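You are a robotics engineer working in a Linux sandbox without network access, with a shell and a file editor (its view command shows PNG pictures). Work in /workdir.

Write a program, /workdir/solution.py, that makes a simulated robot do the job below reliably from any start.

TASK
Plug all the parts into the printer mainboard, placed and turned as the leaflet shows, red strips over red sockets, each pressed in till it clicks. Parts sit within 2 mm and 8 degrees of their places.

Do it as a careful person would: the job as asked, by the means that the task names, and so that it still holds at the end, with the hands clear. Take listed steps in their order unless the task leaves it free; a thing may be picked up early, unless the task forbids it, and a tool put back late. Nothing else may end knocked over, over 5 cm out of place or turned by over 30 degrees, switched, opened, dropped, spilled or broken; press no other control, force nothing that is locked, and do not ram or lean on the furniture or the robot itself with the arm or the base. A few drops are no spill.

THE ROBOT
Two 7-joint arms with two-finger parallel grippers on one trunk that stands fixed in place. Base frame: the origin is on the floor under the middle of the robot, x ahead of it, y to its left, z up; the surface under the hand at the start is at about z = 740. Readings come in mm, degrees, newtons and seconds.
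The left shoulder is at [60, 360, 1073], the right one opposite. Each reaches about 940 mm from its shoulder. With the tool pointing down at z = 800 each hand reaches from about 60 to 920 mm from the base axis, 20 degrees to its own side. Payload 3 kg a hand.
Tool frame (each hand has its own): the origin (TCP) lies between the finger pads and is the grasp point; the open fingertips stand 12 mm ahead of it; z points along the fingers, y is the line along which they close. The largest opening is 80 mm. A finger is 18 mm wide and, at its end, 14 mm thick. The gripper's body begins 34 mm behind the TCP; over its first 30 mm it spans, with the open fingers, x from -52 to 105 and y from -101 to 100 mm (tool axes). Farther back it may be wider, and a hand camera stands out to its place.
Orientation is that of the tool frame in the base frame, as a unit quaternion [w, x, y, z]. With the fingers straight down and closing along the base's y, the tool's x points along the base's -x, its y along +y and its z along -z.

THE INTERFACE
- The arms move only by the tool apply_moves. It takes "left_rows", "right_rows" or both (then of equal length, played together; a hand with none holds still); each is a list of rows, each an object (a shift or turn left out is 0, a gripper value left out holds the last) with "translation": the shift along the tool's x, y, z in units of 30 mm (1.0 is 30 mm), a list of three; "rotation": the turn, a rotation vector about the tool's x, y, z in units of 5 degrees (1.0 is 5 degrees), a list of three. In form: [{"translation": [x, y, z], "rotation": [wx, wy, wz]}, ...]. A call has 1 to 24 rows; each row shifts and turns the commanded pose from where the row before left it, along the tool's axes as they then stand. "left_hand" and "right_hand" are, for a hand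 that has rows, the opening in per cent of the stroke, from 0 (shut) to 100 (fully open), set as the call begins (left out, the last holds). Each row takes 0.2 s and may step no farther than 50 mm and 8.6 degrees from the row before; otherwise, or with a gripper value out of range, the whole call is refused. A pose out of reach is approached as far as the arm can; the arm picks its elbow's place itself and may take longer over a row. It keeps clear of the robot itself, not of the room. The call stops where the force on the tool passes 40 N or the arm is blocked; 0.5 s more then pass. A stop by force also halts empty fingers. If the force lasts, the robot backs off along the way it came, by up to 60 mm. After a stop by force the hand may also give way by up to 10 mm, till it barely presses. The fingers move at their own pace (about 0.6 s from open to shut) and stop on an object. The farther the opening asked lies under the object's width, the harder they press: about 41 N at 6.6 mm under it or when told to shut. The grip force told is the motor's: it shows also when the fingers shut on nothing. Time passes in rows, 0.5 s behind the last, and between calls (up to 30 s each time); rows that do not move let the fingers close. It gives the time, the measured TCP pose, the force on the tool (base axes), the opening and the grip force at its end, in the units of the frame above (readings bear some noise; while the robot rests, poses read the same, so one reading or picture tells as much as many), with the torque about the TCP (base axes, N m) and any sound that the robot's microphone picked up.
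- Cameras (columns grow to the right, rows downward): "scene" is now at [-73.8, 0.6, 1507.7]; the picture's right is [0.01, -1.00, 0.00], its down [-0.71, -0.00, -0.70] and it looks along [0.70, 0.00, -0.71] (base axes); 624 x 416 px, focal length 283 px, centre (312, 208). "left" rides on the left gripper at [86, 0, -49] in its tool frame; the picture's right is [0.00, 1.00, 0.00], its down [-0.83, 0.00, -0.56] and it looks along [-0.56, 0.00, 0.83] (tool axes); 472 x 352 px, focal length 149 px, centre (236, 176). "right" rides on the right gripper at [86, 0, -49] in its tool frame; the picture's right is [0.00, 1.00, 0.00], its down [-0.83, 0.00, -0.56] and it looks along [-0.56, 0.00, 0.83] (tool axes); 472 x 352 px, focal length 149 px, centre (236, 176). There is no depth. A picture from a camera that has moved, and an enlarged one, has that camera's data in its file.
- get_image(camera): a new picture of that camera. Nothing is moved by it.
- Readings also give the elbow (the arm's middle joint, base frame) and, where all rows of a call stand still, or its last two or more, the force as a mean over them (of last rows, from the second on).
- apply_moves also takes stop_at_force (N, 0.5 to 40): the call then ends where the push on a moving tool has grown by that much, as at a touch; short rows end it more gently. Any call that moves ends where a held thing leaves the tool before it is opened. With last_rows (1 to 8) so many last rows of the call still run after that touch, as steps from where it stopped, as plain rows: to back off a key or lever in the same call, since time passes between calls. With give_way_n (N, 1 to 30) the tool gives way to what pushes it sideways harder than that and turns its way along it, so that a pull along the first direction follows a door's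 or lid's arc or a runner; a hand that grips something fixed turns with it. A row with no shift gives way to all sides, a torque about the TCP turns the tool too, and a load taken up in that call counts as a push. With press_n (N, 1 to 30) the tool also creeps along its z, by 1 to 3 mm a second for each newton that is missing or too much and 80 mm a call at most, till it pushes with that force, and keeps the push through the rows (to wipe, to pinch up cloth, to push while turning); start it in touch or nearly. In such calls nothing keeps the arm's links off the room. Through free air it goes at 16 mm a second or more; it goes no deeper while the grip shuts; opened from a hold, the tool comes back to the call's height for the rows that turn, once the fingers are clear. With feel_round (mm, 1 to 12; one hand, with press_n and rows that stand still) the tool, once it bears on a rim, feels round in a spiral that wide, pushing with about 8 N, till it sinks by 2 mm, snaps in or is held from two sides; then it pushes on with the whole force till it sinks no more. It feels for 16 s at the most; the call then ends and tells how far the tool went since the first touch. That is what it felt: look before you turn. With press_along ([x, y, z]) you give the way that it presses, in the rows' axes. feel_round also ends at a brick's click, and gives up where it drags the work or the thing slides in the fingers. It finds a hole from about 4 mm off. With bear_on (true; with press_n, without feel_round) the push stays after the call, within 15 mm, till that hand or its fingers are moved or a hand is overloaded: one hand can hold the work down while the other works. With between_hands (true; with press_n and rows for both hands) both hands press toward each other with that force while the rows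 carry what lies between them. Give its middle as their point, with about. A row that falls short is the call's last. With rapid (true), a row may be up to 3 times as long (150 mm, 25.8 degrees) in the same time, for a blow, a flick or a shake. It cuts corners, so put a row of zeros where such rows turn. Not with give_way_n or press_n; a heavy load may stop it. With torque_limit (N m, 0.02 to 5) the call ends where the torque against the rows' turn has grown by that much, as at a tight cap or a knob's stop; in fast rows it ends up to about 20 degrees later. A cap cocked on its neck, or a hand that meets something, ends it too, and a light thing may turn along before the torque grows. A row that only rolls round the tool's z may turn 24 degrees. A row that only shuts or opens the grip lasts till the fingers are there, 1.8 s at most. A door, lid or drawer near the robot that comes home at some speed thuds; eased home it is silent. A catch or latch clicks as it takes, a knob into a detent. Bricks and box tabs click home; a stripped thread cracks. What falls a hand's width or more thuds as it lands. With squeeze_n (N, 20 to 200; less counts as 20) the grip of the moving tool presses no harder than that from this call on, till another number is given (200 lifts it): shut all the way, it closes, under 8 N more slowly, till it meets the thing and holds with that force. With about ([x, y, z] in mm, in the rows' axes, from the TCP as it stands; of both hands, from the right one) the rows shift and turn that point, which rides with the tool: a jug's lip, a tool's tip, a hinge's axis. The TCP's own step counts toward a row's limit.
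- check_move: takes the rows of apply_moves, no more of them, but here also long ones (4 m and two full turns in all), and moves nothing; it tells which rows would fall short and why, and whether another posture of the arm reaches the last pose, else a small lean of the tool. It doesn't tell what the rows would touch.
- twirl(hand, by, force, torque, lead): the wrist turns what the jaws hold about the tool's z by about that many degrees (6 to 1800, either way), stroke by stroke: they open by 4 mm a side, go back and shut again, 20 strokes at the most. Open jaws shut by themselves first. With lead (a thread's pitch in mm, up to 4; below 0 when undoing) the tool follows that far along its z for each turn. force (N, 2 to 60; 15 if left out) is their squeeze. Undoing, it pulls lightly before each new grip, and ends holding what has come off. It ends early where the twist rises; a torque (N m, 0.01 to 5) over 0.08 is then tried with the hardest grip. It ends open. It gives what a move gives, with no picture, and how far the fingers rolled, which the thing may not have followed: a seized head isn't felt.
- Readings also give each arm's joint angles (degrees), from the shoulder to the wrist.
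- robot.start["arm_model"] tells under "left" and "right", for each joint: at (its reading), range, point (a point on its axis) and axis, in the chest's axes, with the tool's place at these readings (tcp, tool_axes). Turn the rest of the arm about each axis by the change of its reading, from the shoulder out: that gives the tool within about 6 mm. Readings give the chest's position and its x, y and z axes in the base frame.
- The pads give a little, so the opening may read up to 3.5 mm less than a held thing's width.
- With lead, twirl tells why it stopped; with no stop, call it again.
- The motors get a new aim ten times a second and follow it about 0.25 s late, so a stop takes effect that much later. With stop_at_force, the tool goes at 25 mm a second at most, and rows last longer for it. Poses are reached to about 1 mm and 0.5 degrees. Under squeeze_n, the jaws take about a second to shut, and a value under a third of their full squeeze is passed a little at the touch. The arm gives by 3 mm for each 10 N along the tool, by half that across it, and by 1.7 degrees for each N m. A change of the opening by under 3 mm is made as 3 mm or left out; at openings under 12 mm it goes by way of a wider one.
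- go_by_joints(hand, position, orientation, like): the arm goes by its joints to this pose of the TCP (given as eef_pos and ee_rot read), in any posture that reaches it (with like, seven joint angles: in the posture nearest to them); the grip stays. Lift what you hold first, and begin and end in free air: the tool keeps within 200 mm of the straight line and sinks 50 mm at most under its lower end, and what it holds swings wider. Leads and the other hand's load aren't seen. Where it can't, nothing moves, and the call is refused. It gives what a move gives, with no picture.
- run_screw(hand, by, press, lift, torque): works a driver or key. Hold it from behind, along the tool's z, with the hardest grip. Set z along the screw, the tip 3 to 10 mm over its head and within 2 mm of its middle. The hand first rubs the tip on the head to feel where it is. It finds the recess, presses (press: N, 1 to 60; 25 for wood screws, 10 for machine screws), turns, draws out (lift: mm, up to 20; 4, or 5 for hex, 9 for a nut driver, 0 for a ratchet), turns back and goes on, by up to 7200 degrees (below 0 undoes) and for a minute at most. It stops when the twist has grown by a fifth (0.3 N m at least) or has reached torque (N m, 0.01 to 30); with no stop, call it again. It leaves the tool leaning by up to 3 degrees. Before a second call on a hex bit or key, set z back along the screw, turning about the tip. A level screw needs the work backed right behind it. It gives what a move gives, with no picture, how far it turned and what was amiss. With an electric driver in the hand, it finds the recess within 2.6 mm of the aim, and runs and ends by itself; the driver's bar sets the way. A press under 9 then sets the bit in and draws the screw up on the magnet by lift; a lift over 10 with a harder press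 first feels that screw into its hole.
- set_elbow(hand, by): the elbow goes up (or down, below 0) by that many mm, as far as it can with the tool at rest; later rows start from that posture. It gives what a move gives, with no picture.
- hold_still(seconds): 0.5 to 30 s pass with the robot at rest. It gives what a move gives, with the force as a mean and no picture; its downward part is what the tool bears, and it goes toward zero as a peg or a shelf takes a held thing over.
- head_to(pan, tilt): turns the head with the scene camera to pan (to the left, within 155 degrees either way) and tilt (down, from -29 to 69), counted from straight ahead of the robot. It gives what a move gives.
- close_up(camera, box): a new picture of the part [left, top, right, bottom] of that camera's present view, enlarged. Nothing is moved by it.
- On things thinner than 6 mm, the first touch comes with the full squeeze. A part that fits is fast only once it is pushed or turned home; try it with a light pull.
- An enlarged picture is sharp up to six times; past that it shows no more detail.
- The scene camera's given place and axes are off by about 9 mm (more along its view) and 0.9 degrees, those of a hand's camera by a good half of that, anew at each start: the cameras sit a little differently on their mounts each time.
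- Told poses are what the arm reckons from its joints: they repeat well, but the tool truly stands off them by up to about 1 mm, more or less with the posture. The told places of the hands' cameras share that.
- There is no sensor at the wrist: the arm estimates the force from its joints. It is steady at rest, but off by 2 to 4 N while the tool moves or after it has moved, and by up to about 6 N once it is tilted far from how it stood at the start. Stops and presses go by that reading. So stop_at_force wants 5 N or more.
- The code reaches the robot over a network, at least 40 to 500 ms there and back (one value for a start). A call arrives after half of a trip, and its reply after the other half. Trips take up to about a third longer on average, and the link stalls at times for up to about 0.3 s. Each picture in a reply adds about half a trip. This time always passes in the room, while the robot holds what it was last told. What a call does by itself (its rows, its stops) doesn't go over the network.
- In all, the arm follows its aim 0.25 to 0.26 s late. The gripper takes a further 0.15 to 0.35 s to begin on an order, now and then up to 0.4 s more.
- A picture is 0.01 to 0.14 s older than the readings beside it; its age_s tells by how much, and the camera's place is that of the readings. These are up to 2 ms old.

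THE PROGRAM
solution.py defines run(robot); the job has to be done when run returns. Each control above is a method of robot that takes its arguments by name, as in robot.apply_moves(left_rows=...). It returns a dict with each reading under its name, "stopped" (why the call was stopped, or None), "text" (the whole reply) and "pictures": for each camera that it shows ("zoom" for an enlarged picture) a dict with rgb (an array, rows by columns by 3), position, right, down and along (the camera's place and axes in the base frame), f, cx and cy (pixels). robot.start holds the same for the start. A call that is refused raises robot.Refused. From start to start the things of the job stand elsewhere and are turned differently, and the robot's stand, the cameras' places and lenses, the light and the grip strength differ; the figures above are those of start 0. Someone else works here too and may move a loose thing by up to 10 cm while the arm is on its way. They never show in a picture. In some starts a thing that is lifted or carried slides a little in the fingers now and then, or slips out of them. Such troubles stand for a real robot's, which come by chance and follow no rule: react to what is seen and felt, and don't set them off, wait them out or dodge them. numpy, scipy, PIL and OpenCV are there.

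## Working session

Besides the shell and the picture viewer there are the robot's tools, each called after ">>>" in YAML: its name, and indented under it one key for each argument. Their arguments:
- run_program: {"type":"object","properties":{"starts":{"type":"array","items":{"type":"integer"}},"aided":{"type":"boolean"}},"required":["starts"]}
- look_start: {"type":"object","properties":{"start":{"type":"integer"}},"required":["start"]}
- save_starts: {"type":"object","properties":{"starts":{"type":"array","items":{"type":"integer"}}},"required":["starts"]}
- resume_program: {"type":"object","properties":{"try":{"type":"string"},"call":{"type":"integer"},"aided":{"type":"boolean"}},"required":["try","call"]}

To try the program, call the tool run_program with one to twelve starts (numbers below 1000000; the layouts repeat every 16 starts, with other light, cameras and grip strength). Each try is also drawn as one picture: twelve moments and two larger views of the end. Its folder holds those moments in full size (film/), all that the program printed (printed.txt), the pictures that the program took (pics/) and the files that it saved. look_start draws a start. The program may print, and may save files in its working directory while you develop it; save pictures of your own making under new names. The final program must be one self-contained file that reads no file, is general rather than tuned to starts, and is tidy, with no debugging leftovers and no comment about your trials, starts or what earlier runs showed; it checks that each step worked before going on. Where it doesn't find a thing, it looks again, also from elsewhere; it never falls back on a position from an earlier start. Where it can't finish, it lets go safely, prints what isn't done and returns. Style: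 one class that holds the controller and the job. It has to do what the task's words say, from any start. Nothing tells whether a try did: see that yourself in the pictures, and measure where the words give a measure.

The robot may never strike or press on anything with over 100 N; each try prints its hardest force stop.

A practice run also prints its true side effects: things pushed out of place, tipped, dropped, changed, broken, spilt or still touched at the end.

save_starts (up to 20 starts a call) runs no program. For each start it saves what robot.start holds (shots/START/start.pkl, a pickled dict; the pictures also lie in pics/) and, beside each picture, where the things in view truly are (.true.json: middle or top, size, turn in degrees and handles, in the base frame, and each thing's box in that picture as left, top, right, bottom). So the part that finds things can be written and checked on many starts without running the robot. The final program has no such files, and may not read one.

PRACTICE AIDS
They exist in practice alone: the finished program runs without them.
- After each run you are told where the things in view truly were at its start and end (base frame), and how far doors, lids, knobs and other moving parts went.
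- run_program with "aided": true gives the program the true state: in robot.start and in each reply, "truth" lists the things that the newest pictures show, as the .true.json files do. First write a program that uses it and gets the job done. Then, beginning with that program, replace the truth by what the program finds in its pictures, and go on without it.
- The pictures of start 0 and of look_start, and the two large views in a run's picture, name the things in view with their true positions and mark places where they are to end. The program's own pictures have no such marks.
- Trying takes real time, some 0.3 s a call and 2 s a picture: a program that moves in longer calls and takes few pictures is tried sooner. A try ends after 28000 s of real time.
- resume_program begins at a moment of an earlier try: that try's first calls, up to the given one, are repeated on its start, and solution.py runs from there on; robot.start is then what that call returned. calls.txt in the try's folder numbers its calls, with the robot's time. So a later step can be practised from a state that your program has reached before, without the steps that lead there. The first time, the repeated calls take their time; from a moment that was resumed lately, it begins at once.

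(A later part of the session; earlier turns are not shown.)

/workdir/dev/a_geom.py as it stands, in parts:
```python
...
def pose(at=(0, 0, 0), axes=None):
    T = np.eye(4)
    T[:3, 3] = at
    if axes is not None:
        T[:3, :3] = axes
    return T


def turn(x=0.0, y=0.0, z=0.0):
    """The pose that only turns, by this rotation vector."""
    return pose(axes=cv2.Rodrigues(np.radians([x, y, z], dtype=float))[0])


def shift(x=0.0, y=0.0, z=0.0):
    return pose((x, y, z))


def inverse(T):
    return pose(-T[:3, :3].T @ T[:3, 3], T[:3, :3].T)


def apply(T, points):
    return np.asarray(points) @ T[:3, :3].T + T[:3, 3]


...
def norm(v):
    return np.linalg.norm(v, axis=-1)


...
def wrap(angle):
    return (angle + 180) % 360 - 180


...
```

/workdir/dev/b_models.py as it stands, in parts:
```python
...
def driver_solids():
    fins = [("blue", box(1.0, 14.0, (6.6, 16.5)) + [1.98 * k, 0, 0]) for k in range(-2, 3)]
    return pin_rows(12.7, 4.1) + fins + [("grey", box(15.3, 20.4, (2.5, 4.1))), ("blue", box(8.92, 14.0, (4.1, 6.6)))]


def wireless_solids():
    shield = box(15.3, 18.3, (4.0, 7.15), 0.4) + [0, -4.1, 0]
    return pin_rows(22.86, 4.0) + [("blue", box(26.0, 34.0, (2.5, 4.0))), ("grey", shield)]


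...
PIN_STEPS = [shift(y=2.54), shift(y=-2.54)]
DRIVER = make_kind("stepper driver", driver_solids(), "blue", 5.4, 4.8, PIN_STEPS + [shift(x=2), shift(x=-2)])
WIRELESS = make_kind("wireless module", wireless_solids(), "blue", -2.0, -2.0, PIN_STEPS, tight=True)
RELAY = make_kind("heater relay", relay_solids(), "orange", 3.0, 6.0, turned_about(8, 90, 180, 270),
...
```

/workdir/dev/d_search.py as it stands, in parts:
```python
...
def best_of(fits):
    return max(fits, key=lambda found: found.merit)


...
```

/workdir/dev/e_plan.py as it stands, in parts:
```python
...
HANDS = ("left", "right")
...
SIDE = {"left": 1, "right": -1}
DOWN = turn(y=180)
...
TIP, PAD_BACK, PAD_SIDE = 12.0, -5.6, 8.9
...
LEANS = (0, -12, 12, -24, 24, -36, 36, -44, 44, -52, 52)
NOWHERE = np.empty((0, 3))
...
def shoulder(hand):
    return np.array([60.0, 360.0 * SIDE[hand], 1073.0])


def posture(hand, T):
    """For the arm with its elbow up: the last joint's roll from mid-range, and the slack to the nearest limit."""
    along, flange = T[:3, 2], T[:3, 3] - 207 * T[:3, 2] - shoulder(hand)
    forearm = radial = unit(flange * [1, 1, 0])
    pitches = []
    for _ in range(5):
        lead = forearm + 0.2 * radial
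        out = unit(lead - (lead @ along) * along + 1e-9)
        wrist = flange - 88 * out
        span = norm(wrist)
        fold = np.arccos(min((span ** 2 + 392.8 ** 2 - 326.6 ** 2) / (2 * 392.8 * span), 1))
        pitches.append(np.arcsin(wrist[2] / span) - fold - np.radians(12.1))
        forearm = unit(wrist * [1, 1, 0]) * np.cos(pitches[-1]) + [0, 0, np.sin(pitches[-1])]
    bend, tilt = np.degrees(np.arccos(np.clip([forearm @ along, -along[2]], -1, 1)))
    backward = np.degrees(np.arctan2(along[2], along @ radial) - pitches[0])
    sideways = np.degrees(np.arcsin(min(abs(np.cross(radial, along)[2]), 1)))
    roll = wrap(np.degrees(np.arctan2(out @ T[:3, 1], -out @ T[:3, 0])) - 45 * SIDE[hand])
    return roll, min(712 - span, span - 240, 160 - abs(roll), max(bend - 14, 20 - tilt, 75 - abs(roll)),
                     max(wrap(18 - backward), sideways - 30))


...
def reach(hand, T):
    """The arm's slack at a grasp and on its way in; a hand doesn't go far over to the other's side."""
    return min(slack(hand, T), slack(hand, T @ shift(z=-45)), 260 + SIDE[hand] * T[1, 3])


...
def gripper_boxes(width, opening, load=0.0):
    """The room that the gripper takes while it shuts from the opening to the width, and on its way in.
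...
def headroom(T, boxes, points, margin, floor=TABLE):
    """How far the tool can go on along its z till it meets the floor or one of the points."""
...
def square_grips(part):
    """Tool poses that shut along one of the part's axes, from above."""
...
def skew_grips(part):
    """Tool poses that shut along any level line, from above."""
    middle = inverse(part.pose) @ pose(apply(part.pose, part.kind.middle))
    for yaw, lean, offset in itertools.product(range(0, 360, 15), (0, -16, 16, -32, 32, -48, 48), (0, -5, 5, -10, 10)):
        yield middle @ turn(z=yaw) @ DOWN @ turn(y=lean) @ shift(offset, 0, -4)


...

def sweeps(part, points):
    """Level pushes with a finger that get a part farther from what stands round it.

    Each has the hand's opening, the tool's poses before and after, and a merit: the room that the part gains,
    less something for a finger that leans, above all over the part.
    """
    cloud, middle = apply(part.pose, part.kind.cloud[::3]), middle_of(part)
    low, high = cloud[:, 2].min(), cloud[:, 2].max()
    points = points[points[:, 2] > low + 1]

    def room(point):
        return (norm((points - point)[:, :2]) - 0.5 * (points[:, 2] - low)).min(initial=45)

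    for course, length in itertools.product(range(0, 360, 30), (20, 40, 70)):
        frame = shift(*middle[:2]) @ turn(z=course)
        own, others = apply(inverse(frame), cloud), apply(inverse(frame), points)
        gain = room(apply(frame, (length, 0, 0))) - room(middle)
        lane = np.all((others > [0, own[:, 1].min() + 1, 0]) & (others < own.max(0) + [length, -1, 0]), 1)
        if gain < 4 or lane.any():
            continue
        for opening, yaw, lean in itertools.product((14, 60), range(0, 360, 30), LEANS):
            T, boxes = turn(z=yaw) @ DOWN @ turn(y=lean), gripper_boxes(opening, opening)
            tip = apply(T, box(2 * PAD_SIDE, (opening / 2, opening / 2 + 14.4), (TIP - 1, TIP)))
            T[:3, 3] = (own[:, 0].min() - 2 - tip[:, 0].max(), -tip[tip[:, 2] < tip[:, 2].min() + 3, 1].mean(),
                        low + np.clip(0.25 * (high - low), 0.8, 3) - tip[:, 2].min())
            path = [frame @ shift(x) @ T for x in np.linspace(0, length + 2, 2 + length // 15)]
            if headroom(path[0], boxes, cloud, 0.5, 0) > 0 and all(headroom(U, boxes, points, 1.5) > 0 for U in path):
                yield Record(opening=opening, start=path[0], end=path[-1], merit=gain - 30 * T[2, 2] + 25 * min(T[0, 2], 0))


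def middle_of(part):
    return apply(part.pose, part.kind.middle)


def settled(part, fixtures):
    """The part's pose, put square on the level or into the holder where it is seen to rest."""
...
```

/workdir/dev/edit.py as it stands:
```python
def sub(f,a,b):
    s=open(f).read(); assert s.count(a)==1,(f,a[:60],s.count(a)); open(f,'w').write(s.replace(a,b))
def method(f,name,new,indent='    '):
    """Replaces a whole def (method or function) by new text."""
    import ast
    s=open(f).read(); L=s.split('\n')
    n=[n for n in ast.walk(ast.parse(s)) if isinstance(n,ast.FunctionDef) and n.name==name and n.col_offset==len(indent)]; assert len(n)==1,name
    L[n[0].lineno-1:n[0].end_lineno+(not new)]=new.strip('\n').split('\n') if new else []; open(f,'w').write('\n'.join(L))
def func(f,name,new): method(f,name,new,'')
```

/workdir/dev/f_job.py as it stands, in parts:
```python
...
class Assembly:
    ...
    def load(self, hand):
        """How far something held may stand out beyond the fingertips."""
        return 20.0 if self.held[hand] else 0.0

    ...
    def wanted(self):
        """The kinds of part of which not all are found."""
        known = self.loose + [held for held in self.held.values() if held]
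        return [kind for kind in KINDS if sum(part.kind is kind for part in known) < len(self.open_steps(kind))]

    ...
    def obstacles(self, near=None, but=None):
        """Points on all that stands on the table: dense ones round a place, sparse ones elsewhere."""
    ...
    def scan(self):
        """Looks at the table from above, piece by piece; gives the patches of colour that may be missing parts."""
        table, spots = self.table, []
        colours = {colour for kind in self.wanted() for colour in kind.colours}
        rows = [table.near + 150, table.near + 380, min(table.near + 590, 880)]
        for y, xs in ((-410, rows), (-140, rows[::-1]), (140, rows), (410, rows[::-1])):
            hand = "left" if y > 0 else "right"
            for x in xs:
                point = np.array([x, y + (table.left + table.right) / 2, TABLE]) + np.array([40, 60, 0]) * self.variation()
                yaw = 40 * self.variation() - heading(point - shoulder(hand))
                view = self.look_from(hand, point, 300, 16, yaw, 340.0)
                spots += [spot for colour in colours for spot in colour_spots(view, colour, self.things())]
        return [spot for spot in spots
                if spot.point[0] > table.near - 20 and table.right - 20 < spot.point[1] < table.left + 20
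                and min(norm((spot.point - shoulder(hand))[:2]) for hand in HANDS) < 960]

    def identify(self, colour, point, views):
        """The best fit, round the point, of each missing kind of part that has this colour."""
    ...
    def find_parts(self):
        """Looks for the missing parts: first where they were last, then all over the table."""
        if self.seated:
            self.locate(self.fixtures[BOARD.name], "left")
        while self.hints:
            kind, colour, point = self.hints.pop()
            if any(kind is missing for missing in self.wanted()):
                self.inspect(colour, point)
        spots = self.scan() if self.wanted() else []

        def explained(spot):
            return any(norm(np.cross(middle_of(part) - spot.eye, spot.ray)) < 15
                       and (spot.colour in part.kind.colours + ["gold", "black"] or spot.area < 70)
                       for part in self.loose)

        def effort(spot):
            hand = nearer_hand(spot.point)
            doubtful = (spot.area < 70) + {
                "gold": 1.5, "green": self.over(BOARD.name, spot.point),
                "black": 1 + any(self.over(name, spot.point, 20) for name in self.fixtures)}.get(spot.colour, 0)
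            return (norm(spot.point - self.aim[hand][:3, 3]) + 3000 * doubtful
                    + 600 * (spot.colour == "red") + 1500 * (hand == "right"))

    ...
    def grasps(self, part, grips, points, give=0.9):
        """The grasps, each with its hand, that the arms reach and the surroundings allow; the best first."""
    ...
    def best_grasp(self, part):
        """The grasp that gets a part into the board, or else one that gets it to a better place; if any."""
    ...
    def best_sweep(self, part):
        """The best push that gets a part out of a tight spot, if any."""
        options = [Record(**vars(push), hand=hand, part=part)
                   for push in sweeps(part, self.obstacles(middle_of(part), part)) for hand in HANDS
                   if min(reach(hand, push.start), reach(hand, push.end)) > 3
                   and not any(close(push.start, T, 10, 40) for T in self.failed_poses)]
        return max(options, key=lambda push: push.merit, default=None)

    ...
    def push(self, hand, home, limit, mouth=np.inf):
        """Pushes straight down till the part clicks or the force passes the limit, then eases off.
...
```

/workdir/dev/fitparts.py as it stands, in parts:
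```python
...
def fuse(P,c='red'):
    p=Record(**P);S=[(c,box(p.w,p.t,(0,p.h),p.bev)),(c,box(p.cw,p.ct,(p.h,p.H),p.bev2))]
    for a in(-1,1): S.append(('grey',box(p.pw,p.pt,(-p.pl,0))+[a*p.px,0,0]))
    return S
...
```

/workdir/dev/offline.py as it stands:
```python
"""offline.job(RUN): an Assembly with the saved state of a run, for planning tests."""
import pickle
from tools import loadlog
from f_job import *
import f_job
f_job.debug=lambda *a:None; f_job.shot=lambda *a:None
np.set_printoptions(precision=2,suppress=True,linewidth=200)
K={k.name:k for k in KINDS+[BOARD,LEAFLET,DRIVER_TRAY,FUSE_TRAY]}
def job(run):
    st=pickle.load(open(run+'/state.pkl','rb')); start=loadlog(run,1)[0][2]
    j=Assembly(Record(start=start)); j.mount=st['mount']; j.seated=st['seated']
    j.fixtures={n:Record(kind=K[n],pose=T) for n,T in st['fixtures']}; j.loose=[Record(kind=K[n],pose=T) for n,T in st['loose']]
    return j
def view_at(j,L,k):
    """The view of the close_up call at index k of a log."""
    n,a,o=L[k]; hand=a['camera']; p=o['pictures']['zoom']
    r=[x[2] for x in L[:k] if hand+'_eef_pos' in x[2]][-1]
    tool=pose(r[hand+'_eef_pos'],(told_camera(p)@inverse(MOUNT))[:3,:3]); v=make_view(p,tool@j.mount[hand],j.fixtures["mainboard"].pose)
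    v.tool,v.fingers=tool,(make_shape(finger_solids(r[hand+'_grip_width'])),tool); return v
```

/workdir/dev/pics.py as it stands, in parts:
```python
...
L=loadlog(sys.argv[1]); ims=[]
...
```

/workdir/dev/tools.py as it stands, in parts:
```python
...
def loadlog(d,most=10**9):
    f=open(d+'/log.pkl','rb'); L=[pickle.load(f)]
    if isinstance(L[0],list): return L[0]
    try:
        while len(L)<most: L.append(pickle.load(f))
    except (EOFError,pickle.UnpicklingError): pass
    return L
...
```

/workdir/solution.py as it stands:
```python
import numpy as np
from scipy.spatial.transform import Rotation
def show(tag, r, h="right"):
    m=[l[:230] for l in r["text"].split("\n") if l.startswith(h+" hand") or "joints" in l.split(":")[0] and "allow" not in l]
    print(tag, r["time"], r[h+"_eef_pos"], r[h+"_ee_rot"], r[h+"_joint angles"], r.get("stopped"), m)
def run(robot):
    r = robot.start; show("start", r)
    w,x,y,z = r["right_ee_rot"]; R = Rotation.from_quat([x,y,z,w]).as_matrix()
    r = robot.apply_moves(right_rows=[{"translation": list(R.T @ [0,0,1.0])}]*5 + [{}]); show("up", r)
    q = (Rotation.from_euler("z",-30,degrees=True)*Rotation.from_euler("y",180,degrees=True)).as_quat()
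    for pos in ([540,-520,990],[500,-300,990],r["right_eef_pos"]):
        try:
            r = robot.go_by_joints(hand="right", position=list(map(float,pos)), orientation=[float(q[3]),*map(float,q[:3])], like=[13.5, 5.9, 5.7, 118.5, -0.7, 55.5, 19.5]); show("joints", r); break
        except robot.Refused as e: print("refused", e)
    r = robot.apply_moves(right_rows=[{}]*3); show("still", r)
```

```bash
cd /workdir/dev && PYTHONPATH=. python3 - <<'E'
from edit import *
f='f_job.py'
sub('e_plan.py','''    sideways = np.degrees(np.arcsin(min(abs(np.cross(radial, along)[2]), 1)))
''','''    inward = np.degrees(np.arcsin(np.clip(-SIDE[hand] * np.cross(radial, along)[2], -1, 1)))
''')
sub('e_plan.py','''max(wrap(18 - backward), sideways - 30))''','''max(wrap(18 - backward), inward - 30))''')
sub('b_models.py','''driver_solids(), "blue", 5.4, 4.8, PIN_STEPS + [shift(x=2), shift(x=-2)])''','''driver_solids(), "blue gold", 5.4, 4.8, PIN_STEPS + [shift(x=2), shift(x=-2)])''')
sub('b_models.py','''wireless_solids(), "blue", -2.0''','''wireless_solids(), "blue gold", -2.0''')
sub(f,'''        spots = self.scan() if self.wanted() else []

        def explained(spot):
            return any(norm(np.cross(middle_of(part) - spot.eye, spot.ray)) < 15
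                       and (spot.colour in part.kind.colours + ["gold", "black"] or spot.area < 70)
                       for part in self.loose)
''','''        known, spots = list(self.loose), self.scan() if self.wanted() else []

        def explained(spot):
            return any(norm(np.cross(middle_of(part) - spot.eye, spot.ray)) < 15
                       and (spot.colour in part.kind.colours + ["gold", "black"] or spot.area < 70)
                       for part in self.loose if not any(part is other for other in known))
''')
E
cat > /tmp/b.py <<'E'
import sys,time; sys.path.insert(0,'/workdir/dev')
from tools import *
import offline,f_job
from f_job import *
R='/workdir/runs/021_start101'
j=offline.job(R); L=loadlog(R,80)
k=offline.K['red fuse']
v=[offline.view_at(j,L,n) for n in range(68,76) if L[n][0]=='close_up'][-2:]
j.seated.pop(11,None); j.loose=[]
f=best_of(j.identify('red',np.array([922,306,743.]),v)); f.pose=settled(f,j.fixtures.values()); j.loose=[f]
print(middle_of(f),f.share,f.pose[:3,:3].round(2))
import pickle; pickle.dump(f.pose,open('/tmp/fuse.pkl','wb'))
pts=j.obstacles(middle_of(f),f)
for name,grips,give in (('square',square_grips(f),.9),('skew',skew_grips(f),3.0),('skew',skew_grips(f),6.0),('skew',skew_grips(f),10.0)):
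    grips=list(grips); r=[g for g in grips if reach('left',f.pose@g)>0]
    t=time.time(); G=j.grasps(f,grips,pts,give); G0=j.grasps(f,grips,NOWHERE,give)
    print(name,give,len(grips),len(r),len(G),len(G0),[(round(g.merit,1),round(g.width,1),(f.pose@g.tool)[:3,2].round(2)) for g in G[:3]],time.time()-t)
for g in square_grips(f):
    T=f.pose@g
    if abs(g[0,3]-k.middle[0])<4.1 and reach('left',T)>-25: print(T[:3,1].round(2),T[:3,2].round(2),round(reach('left',T)))
E
python3 /tmp/b.py 2>&1 | cut -c1-250 | sort -u | head -50; python3 pics.py ../runs/021_start101 1098 1112 1114 1129
```

```text
 [ 0.    1.    0.05]]
 [-0.51  0.04 -0.86]
[ 0.51  0.86 -0.05] [ 0.33 -0.24 -0.91] -17
[ 0.51  0.86 -0.05] [ 0.33 -0.24 -0.91] -20
[ 0.51  0.86 -0.05] [ 0.49 -0.33 -0.81] -2
[ 0.51  0.86 -0.05] [ 0.49 -0.33 -0.81] 0
[ 0.51  0.86 -0.05] [ 0.58 -0.38 -0.72] 3
[ 0.51  0.86 -0.05] [ 0.58 -0.38 -0.72] 5
[ 0.51  0.86 -0.05] [ 0.58 -0.38 -0.72] 6
[ 0.51  0.86 -0.05] [ 0.66 -0.43 -0.62] 7
[ 0.51  0.86 -0.05] [ 0.66 -0.43 -0.62] 8
[-0.51 -0.86  0.05] [ 0.33 -0.24 -0.91] -17
[-0.51 -0.86  0.05] [ 0.33 -0.24 -0.91] -20
[-0.51 -0.86  0.05] [ 0.49 -0.33 -0.81] -12
[-0.51 -0.86  0.05] [ 0.49 -0.33 -0.81] -13
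[-0.51 -0.86  0.05] [ 0.58 -0.38 -0.72] 1
[-0.51 -0.86  0.05] [ 0.58 -0.38 -0.72] 2
[-0.51 -0.86  0.05] [ 0.58 -0.38 -0.72] 3
[-0.51 -0.86  0.05] [ 0.66 -0.43 -0.62] 7
[-0.51 -0.86  0.05] [ 0.66 -0.43 -0.62] 8
[922.07 306.64 742.38] 0.6939122318387404 [[ 0.86  0.02 -0.51]
skew 10.0 840 54 7 16 [(np.float64(7.6), np.float64(19.4), array([ 0.51, -0.14, -0.85])), (np.float64(7.4), np.float64(15.8), array([ 0.51,  0.14, -0.85])), (np.float64(6.8), np.float64(9.3), array([ 0.51,  0.14, -0.85]))] 1.2636306285858154
skew 3.0 840 54 2 6 [(np.float64(3.5), np.float64(19.3), array([ 0.72,  0.19, -0.67])), (np.float64(1.3), np.float64(11.8), array([ 0.72,  0.19, -0.67]))] 1.2429413795471191
skew 6.0 840 54 6 15 [(np.float64(6.4), np.float64(9.3), array([ 0.51,  0.14, -0.85])), (np.float64(6.3), np.float64(15.8), array([ 0.51,  0.14, -0.85])), (np.float64(5.9), np.float64(19.4), array([ 0.51, -0.14, -0.85]))] 1.229247808456421
square 0.9 308 31 0 0 [] 0.4553384780883789
```

View /tmp/m.png

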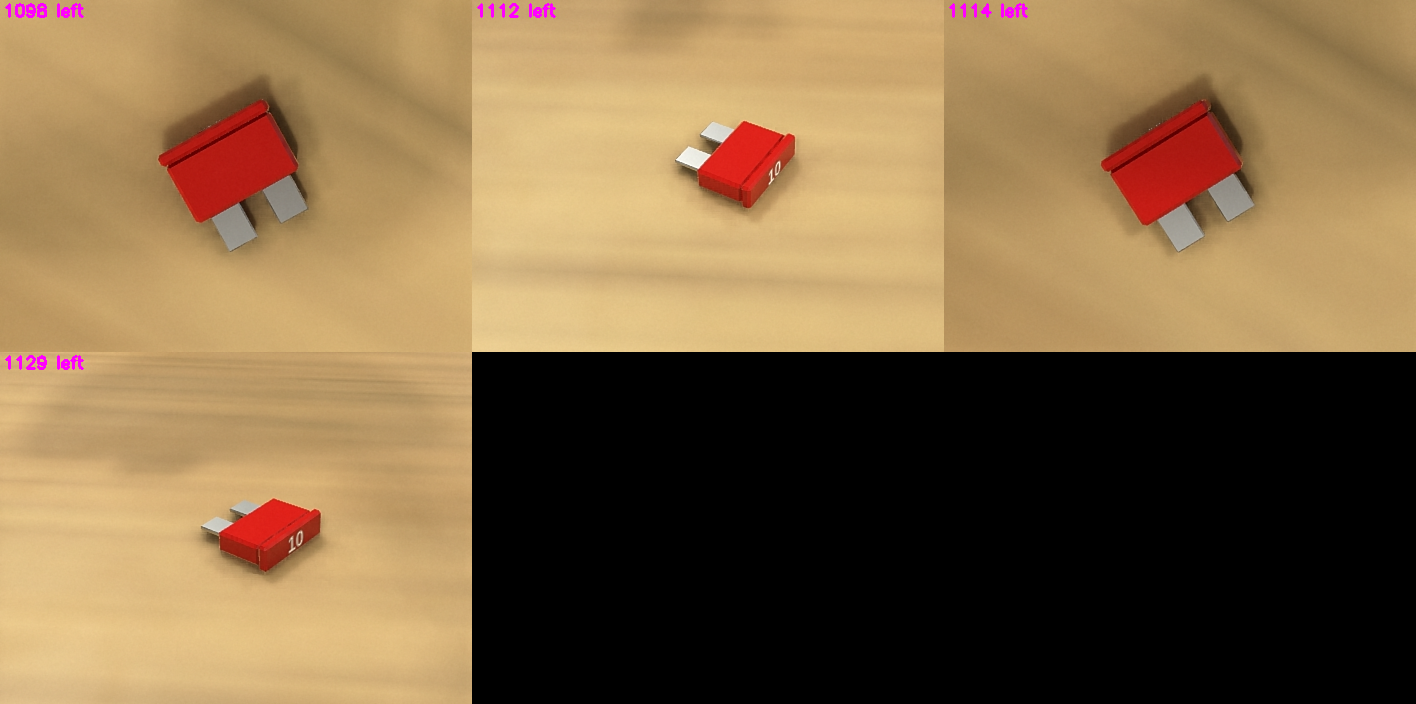

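```bash
cd /workdir && grep -h -E "SWEEP" -A8 runs/020_start85/debug.txt runs/019_start83/debug.txt runs/021_start99/debug.txt | grep -E "SWEEP|->|PICK|gripped" | cut -c1-200; grep -c SWEEP runs/01[6-9]*/debug.txt runs/02[01]*/debug.txt | grep -v ":0"; cat dev/t_sw.py; cat dev/t_plan.py
```

```text
[908 1535] SWEEP red fuse [923.24 307.53 742.38] left 34.61 60 [ 0. 22.  0.] [ 0.51  0.29 -0.81]
[925 1577]   -> red fuse [918.34 323.12 742.38] 87.38
[925 1577] PICK red fuse [918.34 323.12 742.38] left 1.74 31.37 [-0.09 12.86  6.04] [ 0.23 -0.83 -0.51] [ 0.46  0.26 -0.85]
[770 1134] SWEEP red fuse [817.34 310.78 742.38] left 71.24 60 [-62.35  36.     0.  ] [ 0.39 -0.68 -0.62]
[788 1181]   -> red fuse [770.18 331.83 742.38] 87.38
[788 1181] PICK red fuse [770.18 331.83 742.38] left 4 32.08 [ 1.77 -9.89  8.25] [-0.    1.   -0.05] [ 0. -0. -1.]
[776 1157] SWEEP red fuse [818.16 310.98 742.38] left 71.28 60 [-62.35  36.     0.  ] [ 0.39 -0.68 -0.62]
[794 1210]   -> red fuse [757.39 338.23 742.38] 87.38
[794 1210] PICK red fuse [757.39 338.23 742.38] left 1.11 24.33 [  0.01 -12.57  13.07] [ 0.    0.78 -0.62] [ 0.49  0.32 -0.81]
runs/016_start67/debug.txt:1
runs/019_start83/debug.txt:1
runs/020_start85/debug.txt:1
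runs/021_start101/debug.txt:3
runs/021_start99/debug.txt:1
from t_rec import *
j=job('../runs/015_start51'); L=loadlog('../runs/015_start51'); j.loose=[]
V,F=rec(j,L,(1246,1249),'red',np.array([828,301,745.])); part=F[0]; part.pose=settled(part,j.fixtures.values()); j.loose=[part]
P2=part.pose; P1=shift(817.2,311.7,742.38)@turn(z=-15)@shift(*-middle_of(part))@P2
for part.pose in (P1,P2):
    t=time.time(); p=j.best_sweep(part); print(time.time()-t, p and (p.hand,p.gain,p.opening,p.start[:3,3],p.start[:3,2],p.start[:3,1],(p.end-p.start)[:3,3]))
    if p:
        part.pose=shift(*(p.end-p.start)[:3,3])@part.pose; g=j.best_grasp(part); print(g and g.merit)
from tools import *
from offline import *
import time
j=job('../runs/015_start53'); j.seated={}; j.loose=[]
print(j.table)
for kind in [DRIVER,WIRELESS,RELAY,TERMINAL,FUSES[0],CARD]:
    for rest in kind.rests:
        out=[]
        for yaw in (10,100,190,280):
            part=Record(kind=kind,pose=shift(540,60,TABLE)@turn(z=yaw)@rest); j.loose=[part]
            g=j.way_to_plug(part,j.obstacles(middle_of(part),part)); out.append('%.1f'%g.merit if g else '-')
        print(kind.name[:8],rest[2,:3].round(1),' '.join(out),end=' | ')
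    print()
j=job('../runs/015_start51')
part=Record(kind=FUSES[2],pose=None)
for p in j.loose: print(p.kind.name,middle_of(p))
```

```bash
cd /workdir/dev && PYTHONPATH=. python3 - <<'E'
from edit import *
func('e_plan.py','sweeps','''def sweeps(part, points):
    """Level pushes with one finger or both that get a part into the open and within easy reach.

    Each has the hand's opening, the tool's poses before and after, and a merit: what the part gains,
    less something for a finger that leans, above all over the part, or that pushes with a corner.
    """
    cloud, middle = apply(part.pose, part.kind.cloud[::3]), middle_of(part)
    low, high = cloud[:, 2].min(), cloud[:, 2].max()
    points = points[points[:, 2] > low + 1]

    def ease(point):
        room = (norm((points - point)[:, :2]) - 0.5 * (points[:, 2] - low)).min(initial=45)
        return room - 1.5 * max(shoulder_distance(point) - 770, 0)

    for course, length in itertools.product(range(0, 360, 30), (20, 40, 70)):
        frame = shift(*middle[:2]) @ turn(z=course)
        own, others = apply(inverse(frame), cloud), apply(inverse(frame), points)
        gain = ease(apply(frame, (length, 0, 0))) - ease(middle)
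        lane = np.all((others > [0, own[:, 1].min() + 1, 0]) & (others < own.max(0) + [length, -1, 0]), 1)
        if gain < 4 or lane.any():
            continue
        for opening, yaw, lean in itertools.product((6, 14, 60), range(0, 360, 30), LEANS):
            both, outer = opening == 6, opening / 2 + 14.4
            if both and yaw % 180:
                continue
            T, boxes = turn(z=yaw) @ DOWN @ turn(y=lean), gripper_boxes(opening, opening)
            tip = apply(T, box(2 * PAD_SIDE, (-outer if both else opening / 2, outer), (TIP - 1, TIP)))
            T[:3, 3] = (own[:, 0].min() - 2 - tip[:, 0].max(), -tip[tip[:, 2] < tip[:, 2].min() + 3, 1].mean(),
                        low + np.clip(0.25 * (high - low), 0.8, 3) - tip[:, 2].min())
            path = [frame @ shift(x) @ T for x in np.linspace(0, length + 2, 2 + length // 15)]
            if headroom(path[0], boxes, cloud, 0.5, 0) > 0 and all(headroom(U, boxes, points, 1.5) > 0 for U in path):
                merit = gain * (1 if both else 0.7 if yaw % 90 == 0 else 0.5) - 30 * T[2, 2] + 25 * min(T[0, 2], 0)
                yield Record(opening=opening, start=path[0], end=path[-1], merit=merit)
''')
sub('e_plan.py','''def posture(hand, T):''','''def shoulder_distance(point):
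    return min(norm((point - shoulder(hand))[:2]) for hand in HANDS)


def posture(hand, T):''')
f='f_job.py'
sub(f,'''                and min(norm((spot.point - shoulder(hand))[:2]) for hand in HANDS) < 960]''','''                and shoulder_distance(spot.point) < 960]''')
sub(f,'''                   if min(reach(hand, push.start), reach(hand, push.end)) > 3
''','''                   if min(reach(hand, push.start), reach(hand, push.end)) > 3 and push.end[0, 3] > self.table.near + 60
''')
E
cat > t_far.py <<'E'
import sys,time,pickle
from tools import *
import offline
from f_job import *
j=offline.job('/workdir/runs/021_start101'); j.seated.pop(11,None)
k=offline.K['red fuse']; P=pickle.load(open('/tmp/fuse.pkl','rb'))
for d in ((0,0),(24,41),(40,100)):
  for yaw in (0,30,60):
    f=Record(kind=k,pose=shift(*d)@shift(922,306)@turn(z=yaw)@shift(-922,-306)@P); j.loose=[f]; out=[]
    for _ in range(3):
        t=time.time(); g=j.best_grasp(f)
        if g and g.merit>=0.5: out.append('GRASP %.1f'%g.merit); break
        p=j.best_sweep(f)
        if not p: out.append('none; grasp %s'%(g and round(g.merit,1))); break
        out.append('sweep %d %s z%s %.0fs'%(p.opening,(p.end-p.start)[:2,3].round(),p.start[:3,2].round(1),time.time()-t)); f.pose=shift(*(p.end-p.start)[:3,3])@f.pose
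    print(d,yaw,out)
E
python3 t_far.py 2>&1 | cut -c1-250 | head -30
```

```text
(0, 0) 0 ['sweep 60 [-36.  62.] z[ 0.5  0.3 -0.8] 4s', 'GRASP 3.8']
(0, 0) 30 ['sweep 60 [-36.  62.] z[ 0.5  0.3 -0.8] 4s', 'GRASP 3.3']
(0, 0) 60 ['GRASP 1.3']
(24, 41) 0 ['none; grasp None']
(24, 41) 30 ['none; grasp None']
(24, 41) 60 ['none; grasp None']
(40, 100) 0 ['none; grasp None']
(40, 100) 30 ['none; grasp None']
(40, 100) 60 ['none; grasp None']
```

```bash
cd /workdir; wc -l dev/*.py; cat dev/build.py
```

```text
   130 dev/a_geom.py
   181 dev/b_models.py
    57 dev/base.py
    25 dev/brief.py
    14 dev/build.py
   185 dev/c_match.py
   294 dev/d_search.py
   263 dev/e_plan.py
     9 dev/edit.py
    14 dev/elb.py
    10 dev/ends.py
    14 dev/evalplan.py
    45 dev/evalrec.py
    15 dev/exp_elbow.py
     8 dev/exp_empty.py
    20 dev/exp_side.py
   928 dev/f_job.py
    41 dev/fitboard.py
    40 dev/fitboard2.py
    47 dev/fitfinger.py
    13 dev/fitleaf.py
    65 dev/fitparts.py
    31 dev/fitrest.py
    41 dev/fittray.py
     8 dev/joints.py
    15 dev/mkexp.py
    11 dev/mont.py
    19 dev/offline.py
    10 dev/pics.py
    18 dev/replay.py
     4 dev/shots.py
    14 dev/showrec.py
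    15 dev/showtext.py
    10 dev/sits.py
    12 dev/t_black.py
    15 dev/t_card.py
    16 dev/t_far.py
    21 dev/t_held.py
    18 dev/t_place.py
    16 dev/t_plan.py
    24 dev/t_rec.py
     8 dev/t_sw.py
    16 dev/textset.py
    86 dev/tools.py
    46 dev/z_debug.py
  2892 total
"""build.py [final | experiment.py]: concatenates the modules into solution.py (dev: with the logging wrapper)."""
import sys,re,ast
D='/workdir/dev/'; arg=sys.argv[1] if len(sys.argv)>1 else ''
parts=[re.sub(r'^from [a-f]_\w+ import \*\n','',open(D+n+'.py').read(),flags=re.M).strip('\n') for n in('a_geom','b_models','c_match','d_search','e_plan','f_job')]
src='\n\n\n'.join(parts)+'\n'
if arg=='final':
    lines=src.split('\n')
    for node in ast.walk(ast.parse(src)):
        if isinstance(node,ast.Expr) and isinstance(node.value,ast.Call) and getattr(node.value.func,'id','') in('debug','shot','debug_reply'):
            for k in range(node.lineno-1,node.end_lineno): lines[k]=None
    src='\n'.join(l for l in lines if l is not None)
else:
    src+='\n\n'+open(D+'z_debug.py').read()+('\n'+open(arg).read() if arg else '')
compile(src,'solution.py','exec'); open('/workdir/solution.py','w').write(src); print(len(src.split('\n')),'lines')
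```

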